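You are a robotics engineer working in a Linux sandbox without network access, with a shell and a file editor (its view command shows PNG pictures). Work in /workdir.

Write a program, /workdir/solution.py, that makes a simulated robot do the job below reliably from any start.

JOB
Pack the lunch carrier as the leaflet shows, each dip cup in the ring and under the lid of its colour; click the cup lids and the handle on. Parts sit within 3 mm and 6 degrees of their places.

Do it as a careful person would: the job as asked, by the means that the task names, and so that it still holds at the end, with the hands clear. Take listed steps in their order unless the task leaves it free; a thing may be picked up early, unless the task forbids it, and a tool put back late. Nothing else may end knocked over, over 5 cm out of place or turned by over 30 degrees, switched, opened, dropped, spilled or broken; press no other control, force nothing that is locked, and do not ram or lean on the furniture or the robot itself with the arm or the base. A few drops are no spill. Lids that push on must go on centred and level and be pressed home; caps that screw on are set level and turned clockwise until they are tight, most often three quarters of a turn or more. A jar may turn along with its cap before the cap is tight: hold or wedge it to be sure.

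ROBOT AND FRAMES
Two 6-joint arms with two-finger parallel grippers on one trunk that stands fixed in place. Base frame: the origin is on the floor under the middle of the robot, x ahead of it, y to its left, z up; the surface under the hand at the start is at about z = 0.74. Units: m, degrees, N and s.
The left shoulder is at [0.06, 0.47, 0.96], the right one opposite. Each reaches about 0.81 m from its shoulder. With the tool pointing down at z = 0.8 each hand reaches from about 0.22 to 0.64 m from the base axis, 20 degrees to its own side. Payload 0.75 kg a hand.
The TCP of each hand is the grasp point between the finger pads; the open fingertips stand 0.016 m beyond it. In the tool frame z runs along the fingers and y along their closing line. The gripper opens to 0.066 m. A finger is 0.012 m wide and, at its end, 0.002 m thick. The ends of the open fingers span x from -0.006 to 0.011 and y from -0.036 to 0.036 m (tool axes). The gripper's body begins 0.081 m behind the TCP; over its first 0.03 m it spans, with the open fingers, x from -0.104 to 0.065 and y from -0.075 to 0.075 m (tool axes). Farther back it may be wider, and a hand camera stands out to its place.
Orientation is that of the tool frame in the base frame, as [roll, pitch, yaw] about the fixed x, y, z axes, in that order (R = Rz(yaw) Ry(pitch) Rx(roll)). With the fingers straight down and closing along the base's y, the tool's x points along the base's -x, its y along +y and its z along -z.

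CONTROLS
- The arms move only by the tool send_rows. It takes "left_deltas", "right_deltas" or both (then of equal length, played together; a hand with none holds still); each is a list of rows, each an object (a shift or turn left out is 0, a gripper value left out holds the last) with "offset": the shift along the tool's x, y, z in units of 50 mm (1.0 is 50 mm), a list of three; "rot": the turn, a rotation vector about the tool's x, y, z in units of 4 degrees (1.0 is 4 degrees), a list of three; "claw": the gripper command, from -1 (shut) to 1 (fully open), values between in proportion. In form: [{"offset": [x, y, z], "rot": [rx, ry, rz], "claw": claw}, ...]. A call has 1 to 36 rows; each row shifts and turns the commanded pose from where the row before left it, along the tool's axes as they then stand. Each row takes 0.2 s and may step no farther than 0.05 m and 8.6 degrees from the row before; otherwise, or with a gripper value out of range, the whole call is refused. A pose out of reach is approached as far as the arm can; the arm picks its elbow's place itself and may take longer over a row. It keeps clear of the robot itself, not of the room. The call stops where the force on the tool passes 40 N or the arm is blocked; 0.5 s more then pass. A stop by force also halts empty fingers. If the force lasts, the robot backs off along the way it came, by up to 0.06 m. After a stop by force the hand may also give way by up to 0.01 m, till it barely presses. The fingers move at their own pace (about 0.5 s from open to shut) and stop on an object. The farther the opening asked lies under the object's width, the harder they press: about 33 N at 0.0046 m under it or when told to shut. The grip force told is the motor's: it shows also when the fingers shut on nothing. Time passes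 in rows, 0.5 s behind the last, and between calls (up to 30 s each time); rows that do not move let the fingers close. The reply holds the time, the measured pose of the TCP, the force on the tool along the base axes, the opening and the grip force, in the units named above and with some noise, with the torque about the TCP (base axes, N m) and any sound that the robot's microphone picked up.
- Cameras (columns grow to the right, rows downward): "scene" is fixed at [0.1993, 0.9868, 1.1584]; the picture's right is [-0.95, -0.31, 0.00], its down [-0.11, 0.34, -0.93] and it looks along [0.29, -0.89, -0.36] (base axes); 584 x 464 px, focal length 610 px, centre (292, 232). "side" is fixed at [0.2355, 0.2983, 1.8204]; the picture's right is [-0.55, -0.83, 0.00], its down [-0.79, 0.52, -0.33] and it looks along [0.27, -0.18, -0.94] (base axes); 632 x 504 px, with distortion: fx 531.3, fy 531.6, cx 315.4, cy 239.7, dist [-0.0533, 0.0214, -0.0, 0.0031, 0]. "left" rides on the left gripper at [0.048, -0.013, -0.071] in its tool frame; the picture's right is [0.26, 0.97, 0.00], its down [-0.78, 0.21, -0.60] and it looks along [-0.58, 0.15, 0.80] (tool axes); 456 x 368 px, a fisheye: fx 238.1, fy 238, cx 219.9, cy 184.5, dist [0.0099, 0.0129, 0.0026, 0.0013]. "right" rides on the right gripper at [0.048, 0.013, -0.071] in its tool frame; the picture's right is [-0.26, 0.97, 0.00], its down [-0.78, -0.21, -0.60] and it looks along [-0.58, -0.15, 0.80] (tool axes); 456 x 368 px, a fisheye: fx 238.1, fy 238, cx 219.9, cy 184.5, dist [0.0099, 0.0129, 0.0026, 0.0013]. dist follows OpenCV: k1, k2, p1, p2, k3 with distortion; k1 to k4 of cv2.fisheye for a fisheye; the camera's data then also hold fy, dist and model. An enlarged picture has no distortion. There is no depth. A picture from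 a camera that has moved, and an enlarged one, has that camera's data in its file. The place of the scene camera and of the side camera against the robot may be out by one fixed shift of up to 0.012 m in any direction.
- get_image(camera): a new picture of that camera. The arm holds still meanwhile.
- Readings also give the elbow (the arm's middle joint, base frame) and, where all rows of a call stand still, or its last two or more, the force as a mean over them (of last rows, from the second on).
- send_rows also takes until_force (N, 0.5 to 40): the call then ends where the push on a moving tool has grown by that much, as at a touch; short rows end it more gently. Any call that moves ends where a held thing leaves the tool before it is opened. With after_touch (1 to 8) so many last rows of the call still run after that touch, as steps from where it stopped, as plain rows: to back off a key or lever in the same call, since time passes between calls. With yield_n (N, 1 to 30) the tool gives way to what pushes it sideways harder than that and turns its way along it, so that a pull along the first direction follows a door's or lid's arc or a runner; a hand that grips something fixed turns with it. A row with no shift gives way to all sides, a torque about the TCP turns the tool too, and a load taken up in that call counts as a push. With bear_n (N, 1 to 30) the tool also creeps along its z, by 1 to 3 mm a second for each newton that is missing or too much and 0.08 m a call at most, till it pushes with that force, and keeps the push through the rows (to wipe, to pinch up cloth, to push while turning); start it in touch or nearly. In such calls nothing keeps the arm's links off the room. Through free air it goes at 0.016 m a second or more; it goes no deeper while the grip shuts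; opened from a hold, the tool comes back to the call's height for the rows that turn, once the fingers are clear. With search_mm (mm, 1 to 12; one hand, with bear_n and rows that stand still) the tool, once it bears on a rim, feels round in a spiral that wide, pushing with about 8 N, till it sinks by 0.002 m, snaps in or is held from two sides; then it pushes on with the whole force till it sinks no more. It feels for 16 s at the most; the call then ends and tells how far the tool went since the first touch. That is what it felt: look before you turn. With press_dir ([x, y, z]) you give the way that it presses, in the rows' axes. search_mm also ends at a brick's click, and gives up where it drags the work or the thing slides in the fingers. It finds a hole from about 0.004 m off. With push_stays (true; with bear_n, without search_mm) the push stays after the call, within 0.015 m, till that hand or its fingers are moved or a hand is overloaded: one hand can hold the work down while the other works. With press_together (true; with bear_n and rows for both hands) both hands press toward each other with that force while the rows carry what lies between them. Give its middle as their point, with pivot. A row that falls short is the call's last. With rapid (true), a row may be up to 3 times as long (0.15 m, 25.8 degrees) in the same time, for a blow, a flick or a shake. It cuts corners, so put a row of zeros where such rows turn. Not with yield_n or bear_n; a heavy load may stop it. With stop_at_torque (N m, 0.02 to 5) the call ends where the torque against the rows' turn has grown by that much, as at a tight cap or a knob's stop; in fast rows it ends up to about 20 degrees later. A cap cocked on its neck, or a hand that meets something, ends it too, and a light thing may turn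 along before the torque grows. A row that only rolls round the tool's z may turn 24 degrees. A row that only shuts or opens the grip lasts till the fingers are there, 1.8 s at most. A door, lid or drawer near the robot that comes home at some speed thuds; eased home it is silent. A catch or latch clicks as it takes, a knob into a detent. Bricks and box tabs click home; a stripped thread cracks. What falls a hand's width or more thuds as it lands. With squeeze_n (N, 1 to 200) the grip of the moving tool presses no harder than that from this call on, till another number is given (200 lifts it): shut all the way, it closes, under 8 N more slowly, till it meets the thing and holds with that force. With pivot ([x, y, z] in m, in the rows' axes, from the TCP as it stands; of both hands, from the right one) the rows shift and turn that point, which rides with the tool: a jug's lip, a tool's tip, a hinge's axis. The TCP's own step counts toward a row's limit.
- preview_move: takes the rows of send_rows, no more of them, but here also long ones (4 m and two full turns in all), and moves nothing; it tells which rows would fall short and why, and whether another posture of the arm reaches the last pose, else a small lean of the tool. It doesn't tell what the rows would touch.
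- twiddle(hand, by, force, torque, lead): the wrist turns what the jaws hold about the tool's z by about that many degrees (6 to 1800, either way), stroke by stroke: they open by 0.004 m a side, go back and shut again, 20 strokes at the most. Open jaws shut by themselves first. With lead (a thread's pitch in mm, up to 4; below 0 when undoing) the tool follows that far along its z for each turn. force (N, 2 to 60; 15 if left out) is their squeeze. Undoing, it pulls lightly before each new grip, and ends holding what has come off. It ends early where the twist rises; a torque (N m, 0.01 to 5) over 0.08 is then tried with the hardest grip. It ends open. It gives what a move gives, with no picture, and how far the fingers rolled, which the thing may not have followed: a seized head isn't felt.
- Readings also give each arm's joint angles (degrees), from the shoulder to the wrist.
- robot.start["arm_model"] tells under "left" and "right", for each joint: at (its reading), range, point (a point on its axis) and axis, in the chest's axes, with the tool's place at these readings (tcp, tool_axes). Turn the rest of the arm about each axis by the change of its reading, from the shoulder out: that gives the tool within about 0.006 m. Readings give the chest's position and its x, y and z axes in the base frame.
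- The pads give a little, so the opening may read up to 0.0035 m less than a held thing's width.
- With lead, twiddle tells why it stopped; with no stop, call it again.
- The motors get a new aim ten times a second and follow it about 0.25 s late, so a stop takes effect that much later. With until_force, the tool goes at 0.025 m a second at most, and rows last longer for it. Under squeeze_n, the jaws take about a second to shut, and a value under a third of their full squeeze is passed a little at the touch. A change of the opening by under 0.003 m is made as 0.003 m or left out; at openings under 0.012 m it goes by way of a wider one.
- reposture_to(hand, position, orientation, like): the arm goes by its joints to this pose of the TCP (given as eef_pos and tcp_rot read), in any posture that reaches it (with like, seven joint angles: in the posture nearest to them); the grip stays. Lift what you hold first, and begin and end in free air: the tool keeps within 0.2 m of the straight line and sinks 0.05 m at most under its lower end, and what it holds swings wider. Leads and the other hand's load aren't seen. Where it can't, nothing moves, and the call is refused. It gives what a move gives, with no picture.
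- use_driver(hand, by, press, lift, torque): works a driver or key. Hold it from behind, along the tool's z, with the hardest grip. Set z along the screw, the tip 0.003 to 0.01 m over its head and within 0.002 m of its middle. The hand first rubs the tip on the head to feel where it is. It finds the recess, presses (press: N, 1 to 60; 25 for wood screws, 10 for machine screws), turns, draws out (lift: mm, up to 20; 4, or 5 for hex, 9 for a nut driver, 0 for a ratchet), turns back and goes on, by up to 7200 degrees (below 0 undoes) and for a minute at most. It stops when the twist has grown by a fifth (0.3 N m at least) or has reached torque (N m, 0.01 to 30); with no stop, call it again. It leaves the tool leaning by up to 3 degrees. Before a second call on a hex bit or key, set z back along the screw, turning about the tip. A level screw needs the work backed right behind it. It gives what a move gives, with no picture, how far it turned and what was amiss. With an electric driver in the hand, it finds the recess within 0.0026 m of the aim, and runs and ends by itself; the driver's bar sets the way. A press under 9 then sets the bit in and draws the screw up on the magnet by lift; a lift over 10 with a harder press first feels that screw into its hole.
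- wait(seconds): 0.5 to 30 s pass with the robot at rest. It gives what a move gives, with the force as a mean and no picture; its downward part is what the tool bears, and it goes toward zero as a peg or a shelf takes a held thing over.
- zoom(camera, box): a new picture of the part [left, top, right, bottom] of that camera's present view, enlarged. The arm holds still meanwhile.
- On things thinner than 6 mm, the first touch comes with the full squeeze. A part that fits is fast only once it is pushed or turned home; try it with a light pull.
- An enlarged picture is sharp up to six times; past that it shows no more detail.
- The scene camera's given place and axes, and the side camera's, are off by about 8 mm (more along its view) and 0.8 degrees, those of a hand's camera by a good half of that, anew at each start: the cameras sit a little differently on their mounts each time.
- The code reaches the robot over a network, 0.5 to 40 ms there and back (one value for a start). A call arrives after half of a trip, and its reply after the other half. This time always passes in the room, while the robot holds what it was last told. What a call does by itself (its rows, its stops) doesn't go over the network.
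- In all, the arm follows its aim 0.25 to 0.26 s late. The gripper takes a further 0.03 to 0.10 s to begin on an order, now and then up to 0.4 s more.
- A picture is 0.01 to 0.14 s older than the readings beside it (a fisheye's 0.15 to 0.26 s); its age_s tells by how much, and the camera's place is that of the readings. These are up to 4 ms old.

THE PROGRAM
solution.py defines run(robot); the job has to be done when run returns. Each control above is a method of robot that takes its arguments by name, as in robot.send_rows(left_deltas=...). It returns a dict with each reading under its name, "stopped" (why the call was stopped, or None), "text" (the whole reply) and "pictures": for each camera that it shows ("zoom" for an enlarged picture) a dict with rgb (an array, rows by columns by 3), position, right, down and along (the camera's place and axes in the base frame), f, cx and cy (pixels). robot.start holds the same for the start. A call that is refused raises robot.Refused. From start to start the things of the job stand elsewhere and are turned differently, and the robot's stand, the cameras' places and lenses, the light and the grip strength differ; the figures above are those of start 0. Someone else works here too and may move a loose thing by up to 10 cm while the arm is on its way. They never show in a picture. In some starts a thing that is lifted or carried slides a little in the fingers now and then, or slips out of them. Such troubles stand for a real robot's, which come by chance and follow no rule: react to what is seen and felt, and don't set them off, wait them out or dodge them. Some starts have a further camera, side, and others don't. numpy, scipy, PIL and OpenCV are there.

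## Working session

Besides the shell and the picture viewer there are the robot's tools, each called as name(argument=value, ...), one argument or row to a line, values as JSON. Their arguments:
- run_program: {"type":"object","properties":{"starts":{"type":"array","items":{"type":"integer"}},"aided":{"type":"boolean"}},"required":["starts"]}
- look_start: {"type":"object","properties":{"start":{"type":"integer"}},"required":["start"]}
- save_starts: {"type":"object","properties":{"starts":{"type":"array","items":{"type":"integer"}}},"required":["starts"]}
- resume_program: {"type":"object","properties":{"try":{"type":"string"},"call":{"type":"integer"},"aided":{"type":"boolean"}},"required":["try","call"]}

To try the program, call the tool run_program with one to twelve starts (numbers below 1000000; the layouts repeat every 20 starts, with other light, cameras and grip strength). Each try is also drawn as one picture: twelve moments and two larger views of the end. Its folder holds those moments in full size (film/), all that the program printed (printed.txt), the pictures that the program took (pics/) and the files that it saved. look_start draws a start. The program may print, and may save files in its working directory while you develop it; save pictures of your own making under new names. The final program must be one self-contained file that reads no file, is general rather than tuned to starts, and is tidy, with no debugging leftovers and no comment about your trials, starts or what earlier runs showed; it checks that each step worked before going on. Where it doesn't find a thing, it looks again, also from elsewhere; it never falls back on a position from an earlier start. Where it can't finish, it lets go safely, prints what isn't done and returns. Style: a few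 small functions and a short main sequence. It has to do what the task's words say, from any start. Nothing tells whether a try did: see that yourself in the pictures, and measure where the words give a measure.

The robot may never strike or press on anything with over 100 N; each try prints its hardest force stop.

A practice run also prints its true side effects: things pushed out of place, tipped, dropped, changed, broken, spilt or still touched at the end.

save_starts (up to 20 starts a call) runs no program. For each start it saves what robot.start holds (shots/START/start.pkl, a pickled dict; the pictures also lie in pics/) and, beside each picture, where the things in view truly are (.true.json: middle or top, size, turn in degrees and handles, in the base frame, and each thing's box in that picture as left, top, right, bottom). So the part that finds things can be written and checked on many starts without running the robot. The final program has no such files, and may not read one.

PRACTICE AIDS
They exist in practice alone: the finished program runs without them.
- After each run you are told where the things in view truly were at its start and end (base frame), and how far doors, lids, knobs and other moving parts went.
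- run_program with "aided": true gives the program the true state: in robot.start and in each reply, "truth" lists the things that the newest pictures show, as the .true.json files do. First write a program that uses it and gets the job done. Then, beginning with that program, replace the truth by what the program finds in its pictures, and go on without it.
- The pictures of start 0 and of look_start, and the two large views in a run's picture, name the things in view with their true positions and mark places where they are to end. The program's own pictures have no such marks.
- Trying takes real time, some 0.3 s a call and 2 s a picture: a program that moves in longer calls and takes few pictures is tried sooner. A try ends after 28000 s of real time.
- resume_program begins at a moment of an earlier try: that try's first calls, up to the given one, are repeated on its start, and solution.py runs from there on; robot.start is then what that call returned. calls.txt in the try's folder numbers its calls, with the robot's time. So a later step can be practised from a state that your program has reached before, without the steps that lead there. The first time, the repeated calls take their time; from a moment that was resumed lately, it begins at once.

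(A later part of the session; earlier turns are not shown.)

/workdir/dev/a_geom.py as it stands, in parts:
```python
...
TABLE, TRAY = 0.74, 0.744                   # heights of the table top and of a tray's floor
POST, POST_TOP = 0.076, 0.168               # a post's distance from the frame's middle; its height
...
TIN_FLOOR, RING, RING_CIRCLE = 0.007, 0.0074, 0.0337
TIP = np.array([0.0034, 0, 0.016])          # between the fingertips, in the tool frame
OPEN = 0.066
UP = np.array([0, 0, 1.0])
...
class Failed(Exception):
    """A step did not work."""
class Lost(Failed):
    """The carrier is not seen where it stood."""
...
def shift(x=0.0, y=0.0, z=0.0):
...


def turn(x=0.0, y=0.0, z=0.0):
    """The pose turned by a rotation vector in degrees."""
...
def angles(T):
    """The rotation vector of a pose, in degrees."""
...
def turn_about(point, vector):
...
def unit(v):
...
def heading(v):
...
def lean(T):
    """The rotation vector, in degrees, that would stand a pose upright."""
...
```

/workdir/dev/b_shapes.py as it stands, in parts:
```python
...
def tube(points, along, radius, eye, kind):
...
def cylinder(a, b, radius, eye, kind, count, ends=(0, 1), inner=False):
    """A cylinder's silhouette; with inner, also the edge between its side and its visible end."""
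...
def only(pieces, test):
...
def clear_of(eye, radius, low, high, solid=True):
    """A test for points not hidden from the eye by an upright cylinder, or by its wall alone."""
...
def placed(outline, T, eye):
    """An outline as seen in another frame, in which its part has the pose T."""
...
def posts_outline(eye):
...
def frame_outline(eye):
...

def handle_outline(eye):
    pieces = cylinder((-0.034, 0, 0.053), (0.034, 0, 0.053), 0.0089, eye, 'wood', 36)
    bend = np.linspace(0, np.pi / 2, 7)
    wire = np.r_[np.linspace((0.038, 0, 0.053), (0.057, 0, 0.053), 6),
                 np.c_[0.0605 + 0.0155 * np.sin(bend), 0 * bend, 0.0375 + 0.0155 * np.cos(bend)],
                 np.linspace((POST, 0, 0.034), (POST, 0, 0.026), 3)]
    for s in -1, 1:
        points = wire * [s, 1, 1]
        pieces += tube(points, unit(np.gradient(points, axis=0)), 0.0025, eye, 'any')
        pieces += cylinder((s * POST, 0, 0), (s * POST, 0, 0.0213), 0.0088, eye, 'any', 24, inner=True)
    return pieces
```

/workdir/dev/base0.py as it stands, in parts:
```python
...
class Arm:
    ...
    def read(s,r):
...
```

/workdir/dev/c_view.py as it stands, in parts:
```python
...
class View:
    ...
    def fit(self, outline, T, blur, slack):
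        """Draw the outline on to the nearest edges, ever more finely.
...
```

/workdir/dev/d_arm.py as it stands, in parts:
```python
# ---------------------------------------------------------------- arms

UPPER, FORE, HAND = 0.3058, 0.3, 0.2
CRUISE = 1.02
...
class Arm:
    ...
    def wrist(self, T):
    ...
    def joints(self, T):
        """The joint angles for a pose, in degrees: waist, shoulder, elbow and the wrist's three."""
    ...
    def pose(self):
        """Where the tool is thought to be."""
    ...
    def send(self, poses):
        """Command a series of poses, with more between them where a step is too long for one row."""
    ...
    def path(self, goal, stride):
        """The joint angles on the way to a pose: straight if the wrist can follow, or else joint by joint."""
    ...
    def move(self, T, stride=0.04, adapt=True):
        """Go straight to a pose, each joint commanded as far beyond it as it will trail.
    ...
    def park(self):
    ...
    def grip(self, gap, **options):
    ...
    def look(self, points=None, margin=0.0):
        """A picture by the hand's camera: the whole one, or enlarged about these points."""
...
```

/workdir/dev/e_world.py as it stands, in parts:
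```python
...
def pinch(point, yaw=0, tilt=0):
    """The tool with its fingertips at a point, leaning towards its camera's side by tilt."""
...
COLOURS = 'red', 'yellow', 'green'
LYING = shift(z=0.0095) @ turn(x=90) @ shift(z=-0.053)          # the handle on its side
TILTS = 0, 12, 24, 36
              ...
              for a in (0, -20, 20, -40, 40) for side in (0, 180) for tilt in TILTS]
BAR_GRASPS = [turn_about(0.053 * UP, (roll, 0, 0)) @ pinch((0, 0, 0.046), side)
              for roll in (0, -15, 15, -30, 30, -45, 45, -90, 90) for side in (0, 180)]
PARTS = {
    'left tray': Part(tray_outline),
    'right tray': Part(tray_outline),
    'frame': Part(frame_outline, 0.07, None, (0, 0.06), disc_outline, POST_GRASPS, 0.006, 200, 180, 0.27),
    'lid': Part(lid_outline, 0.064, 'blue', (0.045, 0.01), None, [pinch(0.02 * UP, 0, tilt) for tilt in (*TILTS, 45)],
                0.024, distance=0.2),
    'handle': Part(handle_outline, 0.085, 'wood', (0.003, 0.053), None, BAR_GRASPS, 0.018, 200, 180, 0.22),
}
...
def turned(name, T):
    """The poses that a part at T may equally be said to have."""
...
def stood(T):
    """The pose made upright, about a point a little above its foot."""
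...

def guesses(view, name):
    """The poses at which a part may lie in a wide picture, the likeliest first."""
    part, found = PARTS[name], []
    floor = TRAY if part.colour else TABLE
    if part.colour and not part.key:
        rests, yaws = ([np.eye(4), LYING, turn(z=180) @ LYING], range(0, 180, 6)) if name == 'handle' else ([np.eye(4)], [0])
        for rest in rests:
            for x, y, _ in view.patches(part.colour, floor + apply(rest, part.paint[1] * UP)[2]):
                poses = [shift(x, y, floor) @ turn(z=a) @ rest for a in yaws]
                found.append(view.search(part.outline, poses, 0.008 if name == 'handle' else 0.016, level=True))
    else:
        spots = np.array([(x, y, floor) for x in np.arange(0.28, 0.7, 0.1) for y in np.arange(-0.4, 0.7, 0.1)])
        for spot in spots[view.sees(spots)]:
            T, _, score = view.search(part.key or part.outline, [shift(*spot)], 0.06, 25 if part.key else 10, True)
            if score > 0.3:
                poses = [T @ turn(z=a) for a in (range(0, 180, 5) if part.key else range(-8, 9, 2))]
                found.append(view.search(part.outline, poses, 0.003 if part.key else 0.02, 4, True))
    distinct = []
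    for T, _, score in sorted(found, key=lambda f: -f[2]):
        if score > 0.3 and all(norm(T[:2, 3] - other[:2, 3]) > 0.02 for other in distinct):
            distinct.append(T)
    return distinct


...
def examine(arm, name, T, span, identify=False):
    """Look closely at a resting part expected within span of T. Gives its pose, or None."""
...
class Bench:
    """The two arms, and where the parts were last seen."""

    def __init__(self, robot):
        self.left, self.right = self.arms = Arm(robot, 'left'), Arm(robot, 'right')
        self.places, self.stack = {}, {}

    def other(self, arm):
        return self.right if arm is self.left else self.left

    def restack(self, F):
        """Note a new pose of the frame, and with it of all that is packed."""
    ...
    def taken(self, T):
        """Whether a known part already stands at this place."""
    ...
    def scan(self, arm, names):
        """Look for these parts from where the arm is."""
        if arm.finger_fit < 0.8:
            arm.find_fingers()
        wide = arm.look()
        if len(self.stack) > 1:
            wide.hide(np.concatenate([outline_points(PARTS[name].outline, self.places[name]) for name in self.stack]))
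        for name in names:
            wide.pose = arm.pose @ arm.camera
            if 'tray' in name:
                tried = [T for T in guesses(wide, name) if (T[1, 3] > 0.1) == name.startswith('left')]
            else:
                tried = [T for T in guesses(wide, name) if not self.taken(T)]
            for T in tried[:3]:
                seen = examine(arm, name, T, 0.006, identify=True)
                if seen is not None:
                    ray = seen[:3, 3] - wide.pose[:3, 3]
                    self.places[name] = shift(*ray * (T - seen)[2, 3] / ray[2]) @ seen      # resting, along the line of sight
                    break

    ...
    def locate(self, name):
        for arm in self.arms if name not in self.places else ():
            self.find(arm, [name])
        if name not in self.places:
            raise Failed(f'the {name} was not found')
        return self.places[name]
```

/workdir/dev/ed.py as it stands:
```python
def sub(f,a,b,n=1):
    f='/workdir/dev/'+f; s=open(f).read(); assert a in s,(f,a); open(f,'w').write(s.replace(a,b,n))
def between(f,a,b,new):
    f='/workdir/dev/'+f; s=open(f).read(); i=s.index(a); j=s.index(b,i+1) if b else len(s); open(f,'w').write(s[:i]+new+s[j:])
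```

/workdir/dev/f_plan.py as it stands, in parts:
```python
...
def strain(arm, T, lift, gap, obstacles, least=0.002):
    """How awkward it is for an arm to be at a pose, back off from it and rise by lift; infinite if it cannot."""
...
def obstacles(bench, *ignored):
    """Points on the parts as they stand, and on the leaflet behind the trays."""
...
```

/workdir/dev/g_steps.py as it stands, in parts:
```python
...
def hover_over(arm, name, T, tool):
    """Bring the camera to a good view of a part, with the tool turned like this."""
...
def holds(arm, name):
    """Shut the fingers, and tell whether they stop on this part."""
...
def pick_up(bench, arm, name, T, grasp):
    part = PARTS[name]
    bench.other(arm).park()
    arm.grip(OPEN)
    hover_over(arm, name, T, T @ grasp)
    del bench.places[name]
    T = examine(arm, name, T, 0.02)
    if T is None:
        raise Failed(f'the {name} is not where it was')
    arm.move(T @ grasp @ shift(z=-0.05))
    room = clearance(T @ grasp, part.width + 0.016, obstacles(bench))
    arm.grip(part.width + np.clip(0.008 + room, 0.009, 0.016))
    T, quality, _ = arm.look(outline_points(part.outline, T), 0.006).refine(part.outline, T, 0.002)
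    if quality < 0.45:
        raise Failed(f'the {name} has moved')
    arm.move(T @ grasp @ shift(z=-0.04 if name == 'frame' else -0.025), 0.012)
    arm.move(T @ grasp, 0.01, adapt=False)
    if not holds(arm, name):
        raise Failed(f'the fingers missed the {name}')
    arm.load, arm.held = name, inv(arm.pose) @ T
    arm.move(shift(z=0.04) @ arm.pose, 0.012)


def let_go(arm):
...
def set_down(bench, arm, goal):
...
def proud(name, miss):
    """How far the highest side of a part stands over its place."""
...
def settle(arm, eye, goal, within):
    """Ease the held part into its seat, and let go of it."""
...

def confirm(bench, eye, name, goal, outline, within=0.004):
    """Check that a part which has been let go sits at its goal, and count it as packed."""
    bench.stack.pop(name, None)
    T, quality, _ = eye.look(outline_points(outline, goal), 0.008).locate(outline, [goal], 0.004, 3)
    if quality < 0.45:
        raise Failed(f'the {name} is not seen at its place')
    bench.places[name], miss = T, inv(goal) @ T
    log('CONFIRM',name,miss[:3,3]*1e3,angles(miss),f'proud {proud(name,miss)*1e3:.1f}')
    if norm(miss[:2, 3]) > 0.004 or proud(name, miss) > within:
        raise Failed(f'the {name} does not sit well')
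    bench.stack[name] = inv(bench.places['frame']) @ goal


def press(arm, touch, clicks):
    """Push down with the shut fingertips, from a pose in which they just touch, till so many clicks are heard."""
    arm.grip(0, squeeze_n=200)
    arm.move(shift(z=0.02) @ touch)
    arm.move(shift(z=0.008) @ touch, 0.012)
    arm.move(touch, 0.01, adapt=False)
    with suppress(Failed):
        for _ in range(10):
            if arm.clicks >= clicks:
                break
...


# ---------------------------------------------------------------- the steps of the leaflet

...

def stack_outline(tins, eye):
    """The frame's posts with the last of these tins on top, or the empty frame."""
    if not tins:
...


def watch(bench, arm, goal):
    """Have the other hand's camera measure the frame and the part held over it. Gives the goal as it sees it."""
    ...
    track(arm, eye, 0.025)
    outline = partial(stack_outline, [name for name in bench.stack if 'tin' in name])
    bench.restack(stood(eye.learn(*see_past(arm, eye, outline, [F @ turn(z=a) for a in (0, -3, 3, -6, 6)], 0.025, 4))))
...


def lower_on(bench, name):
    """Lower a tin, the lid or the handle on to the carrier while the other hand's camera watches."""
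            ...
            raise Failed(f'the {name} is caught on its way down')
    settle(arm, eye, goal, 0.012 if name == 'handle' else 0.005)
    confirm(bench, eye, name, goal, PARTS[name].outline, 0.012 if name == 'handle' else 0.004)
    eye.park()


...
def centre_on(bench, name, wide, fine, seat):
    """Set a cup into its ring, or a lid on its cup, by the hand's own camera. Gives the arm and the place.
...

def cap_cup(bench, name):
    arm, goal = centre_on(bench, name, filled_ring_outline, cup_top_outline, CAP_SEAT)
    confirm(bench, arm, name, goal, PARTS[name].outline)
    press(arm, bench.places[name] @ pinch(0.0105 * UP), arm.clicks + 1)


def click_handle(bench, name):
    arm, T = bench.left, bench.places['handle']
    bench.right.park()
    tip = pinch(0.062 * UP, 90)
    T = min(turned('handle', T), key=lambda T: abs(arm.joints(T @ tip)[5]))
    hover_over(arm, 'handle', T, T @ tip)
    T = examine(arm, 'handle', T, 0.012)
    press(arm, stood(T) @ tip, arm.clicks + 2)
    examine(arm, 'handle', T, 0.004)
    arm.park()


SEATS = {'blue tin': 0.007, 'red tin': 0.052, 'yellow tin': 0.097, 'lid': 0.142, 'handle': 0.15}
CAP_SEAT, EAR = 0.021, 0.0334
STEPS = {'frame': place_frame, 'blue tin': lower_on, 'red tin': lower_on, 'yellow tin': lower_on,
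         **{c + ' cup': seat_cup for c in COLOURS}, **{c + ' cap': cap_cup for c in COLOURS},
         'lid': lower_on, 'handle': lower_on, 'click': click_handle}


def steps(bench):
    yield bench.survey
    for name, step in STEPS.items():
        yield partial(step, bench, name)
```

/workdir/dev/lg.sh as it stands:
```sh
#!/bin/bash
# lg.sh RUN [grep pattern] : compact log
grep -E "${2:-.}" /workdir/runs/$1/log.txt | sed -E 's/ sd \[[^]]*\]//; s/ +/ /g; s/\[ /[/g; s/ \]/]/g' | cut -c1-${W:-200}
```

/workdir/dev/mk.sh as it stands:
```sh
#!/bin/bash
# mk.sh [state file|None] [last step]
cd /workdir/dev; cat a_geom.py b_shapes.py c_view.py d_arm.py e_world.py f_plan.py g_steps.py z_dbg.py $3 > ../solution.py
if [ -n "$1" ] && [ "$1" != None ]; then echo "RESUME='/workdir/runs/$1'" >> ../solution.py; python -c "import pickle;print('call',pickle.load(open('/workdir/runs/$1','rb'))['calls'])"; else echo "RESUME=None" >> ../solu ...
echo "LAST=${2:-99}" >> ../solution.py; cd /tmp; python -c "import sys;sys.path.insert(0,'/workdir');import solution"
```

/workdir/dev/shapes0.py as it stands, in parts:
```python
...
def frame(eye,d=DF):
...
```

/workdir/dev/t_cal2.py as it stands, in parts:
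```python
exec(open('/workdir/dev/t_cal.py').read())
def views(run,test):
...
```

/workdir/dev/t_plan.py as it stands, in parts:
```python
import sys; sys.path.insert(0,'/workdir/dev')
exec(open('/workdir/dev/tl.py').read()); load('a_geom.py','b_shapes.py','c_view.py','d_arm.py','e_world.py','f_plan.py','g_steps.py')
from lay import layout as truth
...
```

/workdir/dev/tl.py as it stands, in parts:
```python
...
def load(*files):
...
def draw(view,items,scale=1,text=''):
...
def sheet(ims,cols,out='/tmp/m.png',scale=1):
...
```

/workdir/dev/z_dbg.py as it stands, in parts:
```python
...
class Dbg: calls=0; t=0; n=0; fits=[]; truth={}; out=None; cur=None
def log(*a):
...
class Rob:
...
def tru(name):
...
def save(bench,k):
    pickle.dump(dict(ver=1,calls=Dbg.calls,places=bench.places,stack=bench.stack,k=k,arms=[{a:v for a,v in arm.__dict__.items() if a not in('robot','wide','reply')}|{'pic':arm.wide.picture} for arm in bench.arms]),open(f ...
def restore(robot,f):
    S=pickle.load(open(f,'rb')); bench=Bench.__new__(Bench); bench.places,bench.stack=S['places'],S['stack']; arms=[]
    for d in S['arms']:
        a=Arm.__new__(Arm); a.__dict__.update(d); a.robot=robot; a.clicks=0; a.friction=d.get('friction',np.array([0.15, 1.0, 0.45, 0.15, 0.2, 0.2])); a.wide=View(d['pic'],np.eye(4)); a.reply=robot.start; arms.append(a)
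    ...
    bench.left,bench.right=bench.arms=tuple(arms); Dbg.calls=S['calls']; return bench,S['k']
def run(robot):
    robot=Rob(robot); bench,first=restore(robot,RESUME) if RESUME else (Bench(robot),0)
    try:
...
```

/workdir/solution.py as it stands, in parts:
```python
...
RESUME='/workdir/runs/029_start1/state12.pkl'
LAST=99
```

View /tmp/m.png

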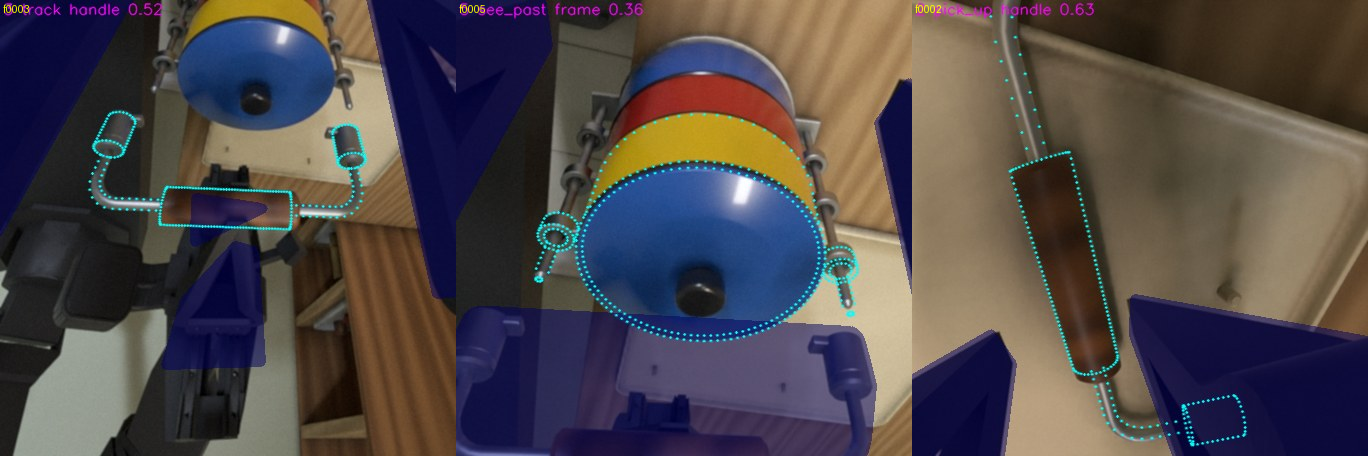

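```bash
cd /workdir/dev; cat > /tmp/e.py <<'EOF'
import sys; sys.path.insert(0,'/workdir/dev')
from ed import *
sub('a_geom.py',"TIP = np.array","EAR, PITCH, BAR = 0.0334, 0.045, 0.0522    # heights: a tin's ears, a stacked tin, the handle's bar\nTIP = np.array")
between('b_shapes.py','def handle_outline','\n\n# ----------' if '# ----------' in open('/workdir/dev/b_shapes.py').read() else None,'''def handle_outline(eye):
    pieces = cylinder((-0.0361, 0, BAR), (0.0361, 0, BAR), 0.00894, eye, 'wood', 36)
    bend, radius = np.linspace(0, np.pi / 2, 7), 0.01585
    wire = np.r_[np.linspace((0.04, 0, BAR), (0.057, 0, BAR), 6),
                 np.c_[POST - radius * (1 - np.sin(bend)), 0 * bend, BAR - radius * (1 - np.cos(bend))],
                 np.linspace((POST, 0, 0.033), (POST, 0, 0.026), 3)]
    for s in -1, 1:
        points = wire * [s, 1, 1]
        pieces += tube(points, unit(np.gradient(points, axis=0)), 0.003, eye, 'any')
        pieces += cylinder((s * POST, 0, 0), (s * POST, 0, 0.02135), 0.00894, eye, 'any', 24, inner=True)
    return pieces
''')
sub('e_world.py','shift(z=-0.053)  ','shift(z=-BAR)    ')
sub('e_world.py','turn_about(0.053 * UP','turn_about(BAR * UP')
sub('e_world.py','(0.003, 0.053)','(0.003, BAR)')
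sub('g_steps.py',"CAP_SEAT, EAR = 0.021, 0.0334","CAP_SEAT = 0.021")
between('g_steps.py','def stack_outline','def watch','''def bare_posts_outline(packed, eye):
    """As much of the posts as these parts leave in view."""
    top = SEATS[[name for name in packed if 'tin' in name][-1]] + PITCH
    between_ears = lambda p: (p[:, 2] > top) | ((top - p[:, 2]) % PITCH > 0.02)
    return only(only(posts_outline(eye), between_ears), clear_of(eye, 0.064, 0, top + 0.005))


def stack_outline(packed, eye):
    """The frame's posts with the last of these parts on top, or the empty frame."""
    if not packed:
        return frame_outline(eye)
    return bare_posts_outline(packed, eye) + placed(PARTS[packed[-1]].outline, shift(z=SEATS[packed[-1]]), eye)


''')
sub('g_steps.py',"[name for name in bench.stack if 'tin' in name])","[name for name in bench.stack if name in SEATS])")
EOF
python /tmp/e.py; tail -22 b_shapes.py; head -5 c_view.py
cat > /tmp/t1.py <<'EOF'
__name__='x'
exec(open('/workdir/dev/t_cal2.py').read())
load('a_geom.py','b_shapes.py','c_view.py','d_arm.py','e_world.py','f_plan.py','g_steps.py')
ims=[]
for v,f in views('030_start1',lambda f:f['n'] in (3,5)):
    if f['n']==5:
        pk=['blue tin','red tin','yellow tin','lid']; o=partial(stack_outline,pk)
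        T,q,c=v.locate(o,[f['T0']@turn(z=a) for a in (0,-3,3,-6,6)],.025,4); print(q,T[:3,3]*1e3,heading(T[:,0]),lean(T),np.sqrt(np.diag(c))*1e3); ims.append(draw(v,[(o,T,(255,255,0))],1.5))
        o=partial(bare_posts_outline,pk); T,q,c=v.fit(o,T,2,(.003,.003,.003,1,1,2)); print(q,T[:3,3]*1e3,heading(T[:,0]),lean(T),np.sqrt(np.diag(c))*1e3); ims.append(draw(v,[(o,T,(255,255,0))],1.5))
    else:
        T,q,c=v.locate(handle_outline,[f['T0']],.025); print(q,T[:3,3]*1e3,heading(T[:,0]),lean(T),np.sqrt(np.diag(c))*1e3); ims.append(draw(v,[(handle_outline,T,(255,255,0))],1.5))
sheet(ims,3,scale=.85)
EOF
OMP_NUM_THREADS=1 python /tmp/t1.py
```

```text
    top = cylinder((0, 0, 0), (0, 0, 0.0105), 0.0188, eye, colour, 60, ends=(1,), inner=True)[-2:]
    return top + cylinder((0, 0, 0.0003), (0, 0, 0.009), 0.0197, eye, colour, 60, ends=(0,))


def lid_outline(eye):
    return (cylinder((0, 0, 0.005), (0, 0, 0.0075), 0.064, eye, 'blue', 100)
            + cylinder((0, 0, 0.0215), (0, 0, 0.0294), 0.0119, eye, 'dark', 30))


def handle_outline(eye):
    pieces = cylinder((-0.034, 0, 0.053), (0.034, 0, 0.053), 0.0089, eye, 'wood', 36)
    bend = np.linspace(0, np.pi / 2, 7)
    wire = np.r_[np.linspace((0.038, 0, 0.053), (0.057, 0, 0.053), 6),
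                 np.c_[0.0605 + 0.0155 * np.sin(bend), 0 * bend, 0.0375 + 0.0155 * np.cos(bend)],
                 np.linspace((POST, 0, 0.034), (POST, 0, 0.026), 3)]
    for s in -1, 1:
        points = wire * [s, 1, 1]
        pieces += tube(points, unit(np.gradient(points, axis=0)), 0.0025, eye, 'any')
        pieces += cylinder((s * POST, 0, 0), (s * POST, 0, 0.0213), 0.0088, eye, 'any', 24, inner=True)
    return pieces


# ---------------------------------------------------------------- pictures

# Hue, its tolerance, and the chroma of a clear patch, in the plane of log(R / G) and log(G / B).
PAINTS = {'red': (3, 15, 0.45), 'wood': (24, 20, 0.45), 'yellow': (76, 17, 0.68), 'green': (140, 40, 0.12),
          'blue': (240, 30, 0.3), 'pale': (235, 180, 0)}
0.5521014258223734 [270.2  52.6 935. ] -171.2332592382133 [ 2.1  0.2 -0. ] [ 0.1  0.4  0.2 10.3  2.9  5. ]
0.7095772419317803 [284.3  42.  737. ] -177.4077364578959 [ 1.4 -0.   0. ] [ 0.7  1.4  0.4  6.9  4.8 87.2]Traceback (most recent call last):
  File "/tmp/e.py", line 4, in <module>
    between('b_shapes.py','def handle_outline','\n\n# ----------' if '# ----------' in open('/workdir/dev/b_shapes.py').read() else None,'''def handle_outline(eye):
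    ~~~~~~~^^^^^^^^^^^^^^^^^^^^^^^^^^^^^^^^^^^^^^^^^^^^^^^^^^^^^^^^^^^^^^^^^^^^^^^^^^^^^^^^^^^^^^^^^^^^^^^^^^^^^^^^^^^^^^^^^^^^^^^^^^^^^^^^^^^^^^^^^^^^^^^^^^^^^^^^^
        pieces = cylinder((-0.0361, 0, BAR), (0.0361, 0, BAR), 0.00894, eye, 'wood', 36)
        ^^^^^^^^^^^^^^^^^^^^^^^^^^^^^^^^^^^^^^^^^^^^^^^^^^^^^^^^^^^^^^^^^^^^^^^^^^^^^^^^
    ...<8 lines>...
        return pieces
        ^^^^^^^^^^^^^
    ''')
    ^^^^
  File "/workdir/dev/ed.py", line 4, in between
    f='/workdir/dev/'+f; s=open(f).read(); i=s.index(a); j=s.index(b,i+1) if b else len(s); open(f,'w').write(s[:i]+new+s[j:])
                                                           ~~~~~~~^^^^^^^
ValueError: substring not found
Traceback (most recent call last):
  File "/tmp/t1.py", line 9, in <module>
    o=partial(bare_posts_outline,pk); T,q,c=v.fit(o,T,2,(.003,.003,.003,1,1,2)); print(q,T[:3,3]*1e3,heading(T[:,0]),lean(T),np.sqrt(np.diag(c))*1e3); ims.append(draw(v,[(o,T,(255,255,0))],1.5))
              ^^^^^^^^^^^^^^^^^^
NameError: name 'bare_posts_outline' is not defined. Did you mean: 'posts_outline'?
```

View /tmp/m.png

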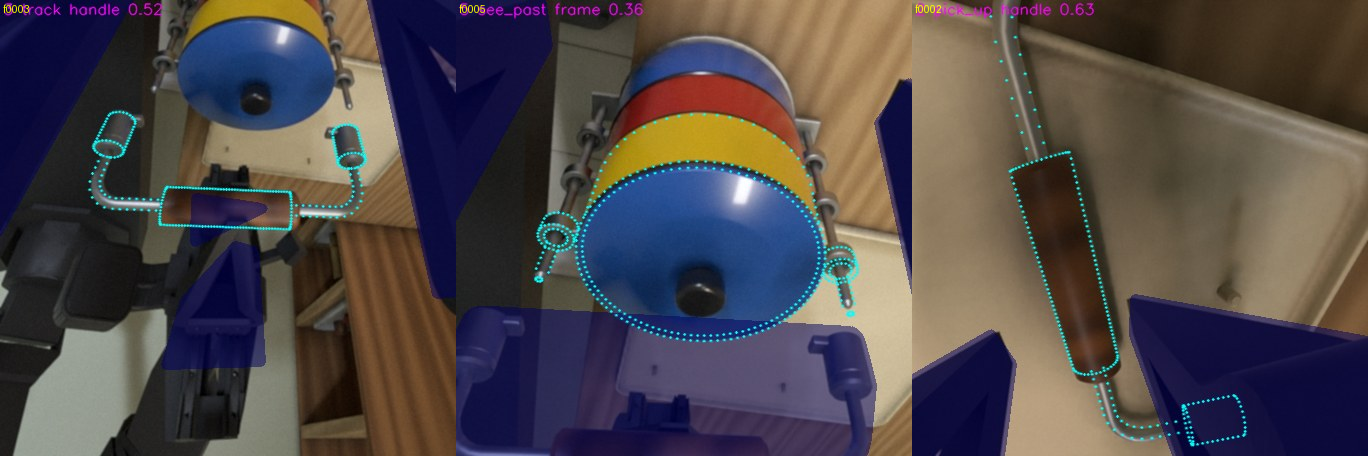

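```bash
cd /workdir/dev; tail -3 a_geom.py | head -3; grep -n "def \|^# ---" a_geom.py b_shapes.py | head -40; python - <<'EOF'
s=open('/tmp/e.py').read()
s=s.replace("sub('a_geom.py',\"TIP","#sub('a_geom.py',\"TIP").replace("'\\n\\n# ----------' if '# ----------' in open('/workdir/dev/b_shapes.py').read() else None","None")
s=s.replace("""inner=True)
    return pieces
''')""","""inner=True)
    return pieces


''')""")
open('/tmp/e.py','w').write(s)
EOF
tail -c 200 b_shapes.py | cat -A | tail -5
```

```text
    return np.degrees(np.cross(T[:3, 2], UP))


a_geom.py:36:# ---------------------------------------------------------------- geometry
a_geom.py:38:def shift(x=0.0, y=0.0, z=0.0):
a_geom.py:44:def turn(x=0.0, y=0.0, z=0.0):
a_geom.py:51:def angles(T):
a_geom.py:56:def turn_about(point, vector):
a_geom.py:60:def apply(T, points):
a_geom.py:64:def unit(v):
a_geom.py:68:def heading(v):
a_geom.py:72:def wrap(angle, period=360):
a_geom.py:76:def lean(T):
b_shapes.py:1:# ---------------------------------------------------------------- outlines
b_shapes.py:5:def circle(radius, z, count, x=0.0):
b_shapes.py:11:def segment(a, b, count, out):
b_shapes.py:17:def tube(points, along, radius, eye, kind):
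b_shapes.py:22:def cylinder(a, b, radius, eye, kind, count, ends=(0, 1), inner=False):
b_shapes.py:42:def only(pieces, test):
b_shapes.py:47:def clear_of(eye, radius, low, high, solid=True):
b_shapes.py:49:    def test(points):
b_shapes.py:56:def placed(outline, T, eye):
b_shapes.py:62:def finger_edges(gap, side, back=0.03):
b_shapes.py:69:def fingers_outline(eye):
b_shapes.py:78:def tray_outline(eye):
b_shapes.py:84:def posts_outline(eye):
b_shapes.py:92:def disc_outline(eye):
b_shapes.py:96:def frame_outline(eye):
b_shapes.py:105:def rim_outline(eye):
b_shapes.py:109:def tin_outline(colour, eye):
b_shapes.py:118:def ring_outline(colour, eye):
b_shapes.py:124:def cup_outline(colour, eye):
b_shapes.py:128:def cup_top_outline(colour, eye):
b_shapes.py:132:def cap_outline(colour, eye):
b_shapes.py:137:def lid_outline(eye):
b_shapes.py:142:def handle_outline(eye):
eces += tube(points, unit(np.gradient(points, axis=0)), 0.0025, eye, 'any')$
        pieces += cylinder((s * POST, 0, 0), (s * POST, 0, 0.0213), 0.0088, eye, 'any', 24, inner=True)$
    return pieces$
$
$
```

```bash
cd /workdir/dev; python /tmp/e.py && OMP_NUM_THREADS=1 python /tmp/t1.py
```

```text
0.6231670452140757 [271.   53.7 934.8] -173.3206458567595 [-0.9 -1.2  0. ] [ 0.1  0.3  0.2 10.   2.8  4.7]
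0.628633386209433 [283.6  45.6 737.6] -174.3368645437943 [ 0.4 -0.2  0. ] [0.2 0.5 0.3 3.1 1.7 4.5]
0.6127341969306876 [283.4  45.6 737.9] -173.6163848754869 [ 0.4  0.  -0. ] [0.3 0.6 0.5 5.3 2.4 5.7]
```

View /tmp/m.png

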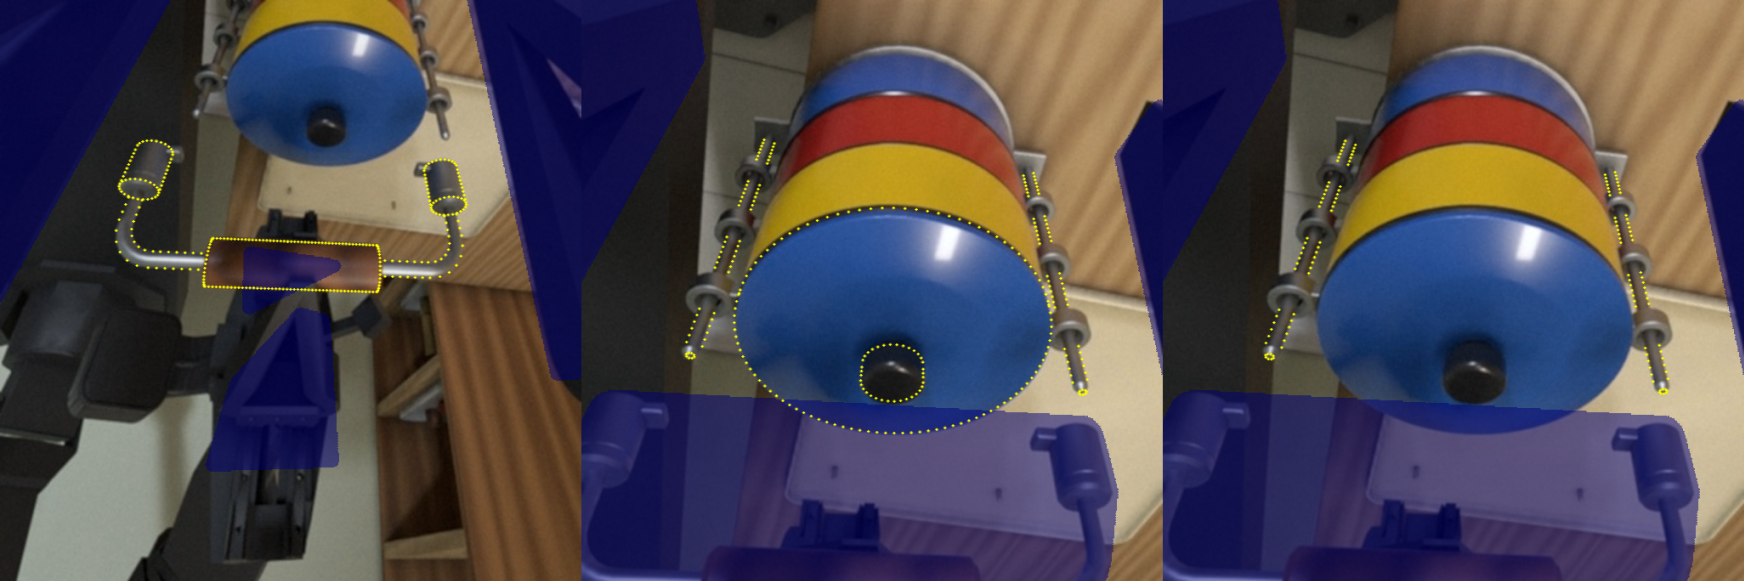

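```bash
cd /workdir/dev; ./mk.sh 029_start1/state12.pkl
```

```text
call 507
```

resume_program(
  try="029_start1",
  call=507,
  aided=true,
)

```text
start 1: the program ran to its end; ended at 829 s after 56 calls; force stops 1, the hardest at 40 N; side effects: none; picture: runs/031_start1/film.png
truly, at the start (base frame, m): carrier frame middle [0.486, 0.112, 0.824], turned -5.0 degrees; blue rice tin middle [0.35, 0.43, 0.769], turned -90.0 degrees; red adobo tin middle [0.51, 0.43, 0.769], turned -90.0 degrees; yellow dip tin middle [0.333, -0.108, 0.769], turned -84.0 degrees; red dip cup middle [0.572, 0.309, 0.757], turned 117.0 degrees; yellow dip cup middle [0.322, 0.306, 0.757], turned -108.0 degrees; green dip cup middle [0.465, 0.285, 0.757], turned -90.0 degrees; carrier lid middle [0.508, -0.125, 0.759], turned 83.0 degrees; red cup lid middle [0.397, 0.285, 0.749], turned -90.0 degrees; yellow cup lid middle [0.426, -0.373, 0.745], turned -71.0 degrees; green cup lid middle [0.543, -0.248, 0.749], turned -170.0 degrees; carrier handle middle [0.339, -0.294, 0.755], turned 118.0 degrees; carrier lid tray middle [0.43, -0.19, 0.748], turned -90.0 degrees; rice and adobo tray middle [0.43, 0.38, 0.746], turned -90.0 degrees
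truly, at the end (base frame, m): carrier frame middle [0.282, 0.041, 0.824], turned 6.0 degrees; blue rice tin middle [0.282, 0.041, 0.772], turned -174.0 degrees; red adobo tin middle [0.282, 0.04, 0.817], turned -174.0 degrees; yellow dip tin middle [0.282, 0.041, 0.862], turned 6.0 degrees; carrier lid middle [0.283, 0.041, 0.897], turned 105.0 degrees; carrier handle middle [0.282, 0.041, 0.922], turned -174.0 degrees; rice and adobo tray middle [0.431, 0.38, 0.746], turned -90.0 degrees; carrier lid tray middle [0.43, -0.19, 0.748], turned -90.0 degrees
```

```bash
cd /workdir; cat runs/031_start1/printed.txt; W=230 dev/lg.sh 031_start1 | tail -n +19
```

```text
[525 773s] move l watch to [257.5 198. 995.8] miss [-0.5 -0.4 0.3] 0.1deg q [1. 78. 36.] F [1.4 -1.3 6.1] gap 65.8
[526 773s] fit#3 track<watch handle q 0.56 [272.6 51.9 934.8] yaw 6.2 lean [2.1 -1.4] moved [-1. 2.5 1.1] | true [271. 47. 968.] yaw -173.0 tilt 1 foot [0.935, 1.0]
[527 773s] fit#4 see_past<watch frame q 0.62 [283.9 45.6 737.8] yaw -174.8 lean [0.5 -0.1] moved [-0.8 0.2 1.1] | true [282. 41. 824.] yaw 6.0 tilt 0 foot [0.74, 0.908]
[528 773s] fit#5 track<watch handle q 0.52 [272.5 52. 935.] yaw 6.1 lean [2. -1.5] moved [0.9 0.5 -0.2] | true [271. 47. 968.] yaw -173.0 tilt 1 foot [0.935, 1.0]
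[528 773s] fit#6 track<watch handle q 0.52 [272.5 52. 935.] yaw 6.1 lean [2. -1.5] moved [0.9 0.5 -0.2] | true [271. 47. 968.] yaw -173.0 tilt 1 foot [0.935, 1.0]
[529 775s] move r descend to [288.1 28.3 990.6] miss [0.1 0.5 -2.8] 0.4deg q [129. 61. 120.] F [0.7 2.6 3.6] gap 17.9
[530 775s] fit#7 track<descend handle q 0.50 [284.3 47.3 929.7] yaw 5.3 lean [0.2 0.4] moved [0.1 1.8 0.4] | true [282. 41. 962.] yaw -174.0 tilt 1 foot [0.93, 0.994]
[530 775s] fit#8 track<descend handle q 0.50 [284.3 47.3 929.7] yaw 5.3 lean [0.2 0.4] moved [0.6 1.6 0.7] | true [282. 41. 962.] yaw -174.0 tilt 1 foot [0.93, 0.994]
[530 775s] MISS handle h 43 [0.3 0.4 -0.4] [-0.2 -0.4 0.1]
[531 778s] move r descend to [288.2 28.1 969.1] miss [0.2 0. -1.7] 0.1deg q [131. 63. 118.] F [-0.2 2. 3.9] gap 17.9
[532 778s] fit#9 track<descend handle q 0.57 [284. 47.1 910.1] yaw 5.0 lean [-0.5 -0.] moved [0.3 0.6 0.4] | true [282. 41. 942.] yaw -174.0 tilt 1 foot [0.911, 0.973]
[532 778s] MISS handle h 24 [0. 0.3 -1.] [0.5 0. -0.2]
[533 779s] move r descend to [288.5 28.4 952.6] miss [-0.2 0.3 -0.6] 0.2deg q [131. 64. 116.] F [-5.2 -5.7 3.9] gap 17.9
[534 779s] fit#10 track<descend handle q 0.63 [283.9 47. 894.1] yaw 5.4 lean [-0.3 0.1] moved [-0. -0.1 -0.5] | true [282. 41. 927.] yaw -174.0 tilt 1 foot [0.895, 0.958]
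[534 779s] MISS handle h 8 [-0. 0.2 -1.] [0.3 -0.1 0.2]
[535 780s] move r lower_on to [288.3 28.8 948.2] miss [-0. 0.2 1.4] 0.2deg q [131. 64. 116.] F [-0.2 -1.5 5.1] gap 17.9
[537 786s] fit#11 track<lower_on handle q 0.61 [283.3 46.8 890.9] yaw 5.6 lean [0.7 -0.3] moved [-0.3 -0.4 0.2] | true [282. 41. 923.] yaw -174.0 tilt 0 foot [0.893, 0.954]
[538 788s] grip r (0.0269,) gap 26.9 force 0.1
[539 790s] move r let_go to [292.1 -20.8 948.8] miss [0.1 -0.6 0.5] 0.3deg q [127. 69. 114.] F [5.6 8.4 -7.5] gap 26.9
[540 790s] fit#12 confirm<lower_on handle q 0.59 [283.3 46.8 890.9] yaw 5.6 lean [0.6 -0.4] moved [-0.6 1.9 1.8] | true [282. 41. 924.] yaw -174.0 tilt 0 foot [0.893, 0.954]
[540 790s] CONFIRM handle [-0.7 0. 3.8] [-0.5 0.5 0.3] proud 4.9
[541 791s] move l park to [256. 199.5 1020.] miss [-0.7 -0.3 -1.] 0.2deg q [1. 83. 36.] F [0.5 -0.4 -7.2] gap 65.8
[542 795s] move l park to [300. 380. 1050.] miss [-0.1 -0.3 1.8] 0.6deg q [1. 88. -21.] F [0.4 -1.8 -7.5] gap 65.8
[542 795s] STEP 13 click_handle ('click',) cpu 4
[543 796s] move r park to [292.2 -21.3 1020.] miss [0.4 0.3 -0.6] 0.3deg q [122. 62. 126.] F [0.6 -0.5 -8.8] gap 26.9
[545 808s] move r park to [300. -380. 1050.] miss [-4.5 1.7 3.9] 0.4deg q [3. 88. 18.] F [9.1 3.3 4.1] gap 26.9
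[546 812s] move l hover_over to [282.9 66.8 1081.6] miss [-0.7 0.2 -2.9] 0.5deg q [0. 103. 23.] F [-8.4 17. -10.5] gap 65.8
[547 812s] fit#13 examine<click_handle handle q 0.52 [283.3 46.2 895.4] yaw -173.7 lean [1.2 0.1] moved [0.3 0.5 4.2] | true [282. 41. 924.] yaw -174.0 tilt 0 foot [0.893, 0.954]
[548 813s] grip l (0,) gap 0.0 force 26.0
[549 814s] move l press to [283.6 43.4 993.4] miss [-1.1 -0.1 -2.6] 0.3deg q [1. 89. 21.] F [2.3 -2.7 5.] gap 0.0
[550 815s] move l press to [283.6 43.4 981.4] miss [-0.3 -1.2 0.9] 0.3deg q [0. 87. 21.] F [2.4 -7.4 5.1] gap 0.0
[551 816s] move l press to [283.6 43.4 973.4] miss [0.9 -0.1 2.6] 0.2deg q [1. 85. 21.] F [2.7 -4.4 5.6] gap 0.0
[552 817s] PRESS [0.8 0.3 -2.7] [-0.1 -0.2 0.] F [1.8 -3.4 4.8] | true [282. 41. 924.] yaw -174.0 tilt 0 foot [0.893, 0.954]
[553 818s] PRESS [1.7 -0.5 -5.4] [-0.6 -0.6 0.] F [5.6 -10.1 16.6] | true [282. 41. 923.] yaw -174.0 tilt 1 foot [0.891, 0.954]
[554 819s] SOUND heard 'snap'
[554 819s] HEARD heard: snap
[554 819s] PRESS [1.1 0.7 -5.8] [-0.9 -0.8 0.] F [3.4 -5.5 21.] | true [282. 41. 922.] yaw -174.0 tilt 0 foot [0.892, 0.953]
[555 820s] PRESS [1.1 0.7 -5.8] [-1.4 -1.1 0.] F [1.3 -3.8 24.2] | true [282. 41. 922.] yaw -174.0 tilt 0 foot [0.892, 0.953]
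[556 820s] PRESS [1.4 0.3 -5.7] [-2. -1.3 0.1] F [1.6 -2.4 30.1] | true [282. 41. 922.] yaw -174.0 tilt 0 foot [0.892, 0.953]
[557 821s] PRESS [1.6 -0.3 -5.6] [-2.7 -1.7 -0.] F [2.1 -2.4 35.4] | true [282. 40. 923.] yaw -174.0 tilt 0 foot [0.892, 0.954]
[558 822s] STOPPED stopped in row 1 (left hand): the force on the tool passed its limit at 40 N (the readings are from after the stop); the commanded pose is now the measured one
[558 822s] PRESS [2.5 -0.1 -5.3] [-3.1 -2. 0.1] F [-2.7 6.4 -2.6] | true [282. 41. 922.] yaw -174.0 tilt 0 foot [0.892, 0.953]
[559 823s] ANCHOR
[560 824s] move l press to [283.6 43.4 993.4] miss [0.8 0.1 -1.9] 0.3deg q [1. 89. 21.] F [-6.9 15.3 -6.4] gap 0.0
[561 824s] fit#14 examine<click_handle handle q 0.52 [284.3 46.8 891.9] yaw -173.7 lean [0.3 0.8] moved [0.1 -0. -3.4] | true [282. 41. 922.] yaw -174.0 tilt 0 foot [0.892, 0.953]
[562 825s] move l park to [285. 44.1 1020.] miss [-0.5 -0.9 -0.3] 0.1deg q [1. 94. 21.] F [-8.6 16.5 -6.7] gap 0.0
[563 829s] move l park to [300. 380. 1050.] miss [0.4 0.9 1.3] 0.5deg q [1. 88. -21.] F [9. -4.3 4.] gap 0.0
[563 829s] END
```

```bash
cd /workdir/dev
cat > /tmp/e.py <<'EOF'
import sys; sys.path.insert(0,'/workdir/dev')
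from ed import *
# world
sub('e_world.py','''def guesses(view, name):
    """The poses at which a part may lie in a wide picture, the likeliest first."""
    part, found = PARTS[name], []
    floor = TRAY if part.colour else TABLE
''','''def guesses(view, name, floor):
    """The poses at which a part may rest at this height in a wide picture, the likeliest first."""
    part, found = PARTS[name], []
''')
sub('e_world.py','''    """The two arms, and where the parts were last seen."""''','''    """The two arms; where the parts were last seen, where they were taken from, and how they sit in the frame."""''')
sub('e_world.py','self.places, self.stack = {}, {}','self.places, self.homes, self.stack = {}, {}, {}')
sub('e_world.py','''        if len(self.stack) > 1:
''','''        if len(self.stack) > 1 and 'frame' in self.places:
''')
sub('e_world.py','''            if 'tray' in name:
                tried = [T for T in guesses(wide, name) if (T[1, 3] > 0.1) == name.startswith('left')]
            else:
                tried = [T for T in guesses(wide, name) if not self.taken(T)]
            for T in tried[:3]:
''','''            floor = TABLE + self.stack[name][2, 3] if name in self.stack else TRAY if PARTS[name].colour else TABLE
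            likely = lambda T: (T[1, 3] > 0.1) == name.startswith('left') if 'tray' in name else not self.taken(T)
            for T in [*filter(likely, guesses(wide, name, floor))][:3]:
''')
sub('e_world.py','''        return self.places[name]''','''        return self.places[name]

    def find_carrier(self):
        """Look for the carrier anew, by the topmost of its large parts."""
        top = [name for name in self.stack if name == 'frame' or name in SEATS][-1]
        old = {name: self.places.pop(name) for name in self.stack}
        try:
            T = min(turned(top, self.locate(top)), key=lambda T: norm(angles(T @ inv(old[top]))))
        finally:
            self.places.update(old)
        self.restack(T @ inv(self.stack[top]))''')
sub('g_steps.py',"SEATS = {'blue tin': 0.007, 'red tin': 0.052, 'yellow tin': 0.097, 'lid': 0.142, 'handle': 0.15}\nCAP_SEAT = 0.021\n","")
sub('a_geom.py',"TIP = np.array","SEATS = {'blue tin': 0.007, 'red tin': 0.052, 'yellow tin': 0.097, 'lid': 0.142, 'handle': 0.153}\nCAP_SEAT = 0.021\nTIP = np.array")
sub('g_steps.py',"""    arm.load, arm.held = name, inv(arm.pose) @ T
""","""    arm.load, arm.held = name, inv(arm.pose) @ T
    if 'frame' not in bench.stack or norm((T - bench.places['frame'])[:2, 3]) > 0.07:
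        bench.homes[name] = T
""")
sub('g_steps.py',"settle(arm, eye, goal, 0.012 if name == 'handle' else 0.005)","settle(arm, eye, goal, 0.005)")
sub('g_steps.py',"PARTS[name].outline, 0.012 if name == 'handle' else 0.004)","PARTS[name].outline)")
sub('g_steps.py',"def confirm(bench, eye, name, goal, outline, within=0.004):","def confirm(bench, eye, name, goal, outline):")
sub('g_steps.py',"proud(name, miss) > within:\n        raise Failed(f'the {name} does not sit","proud(name, miss) > 0.004:\n        raise Failed(f'the {name} does not sit")
between('g_steps.py','def press(','# ---------------------------------------------------------------- the steps','''def press(arm, touch):
    """Push down with the shut fingertips, from a pose in which they just touch. Tells whether it clicked."""
    arm.grip(0, squeeze_n=200)
    arm.move(shift(z=0.02) @ touch)
    arm.move(shift(z=0.008) @ touch, 0.012)
    clicks = arm.clicks
    with suppress(Failed):
        arm.move(touch, 0.01, adapt=False)
        for _ in range(10):
            if arm.clicks == clicks:
                arm.send([shift(z=-0.006) @ arm.command])
    arm.move(shift(z=0.02) @ touch, 0.01)
    return arm.clicks > clicks


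def click_on(bench, arm, name, tips):
    """Press a part home, at the place where a close look finds it, till it is heard to click."""
    for _ in range(3):
        T = bench.places[name]
        tip = min(tips, key=lambda tip: abs(arm.joints(T @ tip)[5]))
        arm.grip(OPEN)
        hover_over(arm, name, T, T @ tip)
        T = examine(arm, name, T, 0.008)
        if T is None:
            raise Lost(f'the {name} is not where it was put')
        if press(arm, stood(T) @ tip):
            return
    print(f'The {name} is on, but was not heard to click.')


def recover(bench):
    """Free the hands after a failure: put back what is still held, and withdraw."""
    for arm in sorted(bench.arms, key=lambda arm: arm.load is not None):
        if arm.load and holds(arm, arm.load):
            arm.move(shift(z=max(0, CRUISE - arm.pose[2, 3])) @ arm.pose, 0.012, adapt=False)
            homes, points = turned(arm.load, bench.homes[arm.load]), obstacles(bench)
            set_down(bench, arm, min(homes, key=lambda T: strain(arm, T @ inv(arm.held), 0.04, arm.gap, points, -1)))
        elif arm.load or arm.pose[2, 3] < CRUISE - 0.02:
            let_go(arm)
        arm.park()


''')
between('g_steps.py','def cap_cup',None,'''def cap_cup(bench, name):
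    clicks = sum(arm.clicks for arm in bench.arms)
    if name not in bench.stack:
        arm, goal = centre_on(bench, name, filled_ring_outline, cup_top_outline, CAP_SEAT)
        confirm(bench, arm, name, goal, PARTS[name].outline)
        if sum(arm.clicks for arm in bench.arms) > clicks or press(arm, bench.places[name] @ pinch(0.0105 * UP)):
            return
    click_on(bench, name, [pinch(0.0105 * UP, yaw) for yaw in range(0, 360, 30)])


def fit_handle(bench, name):
    clicks = sum(arm.clicks for arm in bench.arms)
    if name not in bench.stack:
        lower_on(bench, name)
    if sum(arm.clicks for arm in bench.arms) == clicks:
        click_on(bench, name, [pinch((BAR + 0.009) * UP, yaw) for yaw in (90, -90)])


STEPS = {'frame': place_frame, 'blue tin': lower_on, 'red tin': lower_on, 'yellow tin': lower_on,
         **{c + ' cup': seat_cup for c in COLOURS}, **{c + ' cap': cap_cup for c in COLOURS},
         'lid': lower_on, 'handle': fit_handle}


def attempt(bench, step, *arguments):
    """Do a step; after a failure, clear up and try it again. Tells whether it was done."""
    trouble = None
    for _ in range(6):
        try:
            if trouble:
                recover(bench)
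            if isinstance(trouble, Lost):
                bench.find_carrier()
            step(bench, *arguments)
            return True
        except Failed as failure:
            trouble = failure
            print(f'Trouble: {failure}.')
    return False


def run(robot):
    bench, todo = Bench(robot), list(STEPS)
    attempt(bench, Bench.survey)
    while todo and attempt(bench, STEPS[todo[0]], todo[0]):
        del todo[0]
    attempt(bench, recover)
    print('Not done: ' + ', '.join(todo) if todo else 'The carrier is packed.')
''')
sub('g_steps.py','''def click_on(bench, arm, name, tips):
    """Press a part home, at the place where a close look finds it, till it is heard to click."""
    for _ in range(3):
        T = bench.places[name]
        tip = min(tips, key=lambda tip: abs(arm.joints(T @ tip)[5]))
        arm.grip(OPEN)
''','''def click_on(bench, name, tips):
    """Press a part home, at the place where a close look finds it, till it is heard to click."""
    T = bench.places[name]
    arm, tip = min(product(bench.arms, tips), key=lambda way: 1000 * norm(way[0].wrist(T @ way[1])) + abs(way[0].joints(T @ way[1])[5]))
    bench.other(arm).park()
    for _ in range(3):
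        arm.grip(OPEN)
''')
# harness
between('z_dbg.py','def run(robot):',None,'''_pr=print
def print(*a): _pr(*a); log('PRINT',*a, traceback.format_exc().splitlines()[-8:-1:3] if sys.exc_info()[0] else '')
def run(robot):
    robot=Rob(robot); bench,first=restore(robot,RESUME) if RESUME else (Bench(robot),0)
    try:
        for k,(step,*args) in enumerate([(Bench.survey,)]+[(s,n) for n,s in STEPS.items()]):
            if k<first: continue
            if k>=LAST: k-=1; break
            log(f'STEP {k}',step.__name__,args,f'cpu {time.process_time():.0f}'); save(bench,k)
            if not attempt(bench,step,*args): print('NOT DONE',k,args); break
        save(bench,k+1)
        if LAST==99: attempt(bench,recover)
        if 'extra' in globals(): extra(bench)
        log('END')
    except Exception as e:
        log('ERROR',traceback.format_exc()); print('step',k,repr(e))
    pickle.dump(Dbg.wr,open('wr.pkl','wb')); pickle.dump(Dbg.moves,open('moves.pkl','wb')); pickle.dump(Dbg.fits,open('fits.pkl','wb'))
''')
sub('z_dbg.py',"stack=bench.stack,k=k","stack=bench.stack,homes=bench.homes,k=k")
sub('z_dbg.py',"; arms=[]\n","; arms=[]; bench.homes=S.get('homes',{})\n")
EOF
python /tmp/e.py
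cat > x_pull.py <<'EOF'
def extra(bench):
    arm=bench.left; T=bench.places['handle']; g=min(BAR_GRASPS[:2],key=lambda g:abs(arm.joints(T@g)[5]))
    pick_up(bench,arm,'handle',T,g); arm.look(); arm.robot.get_image(camera='scene'); log('PULL',tru('handle'),tru('frame'),tru('lid'))
EOF
./mk.sh 029_start1/state12.pkl 99 x_pull.py
```

```text
call 507
```

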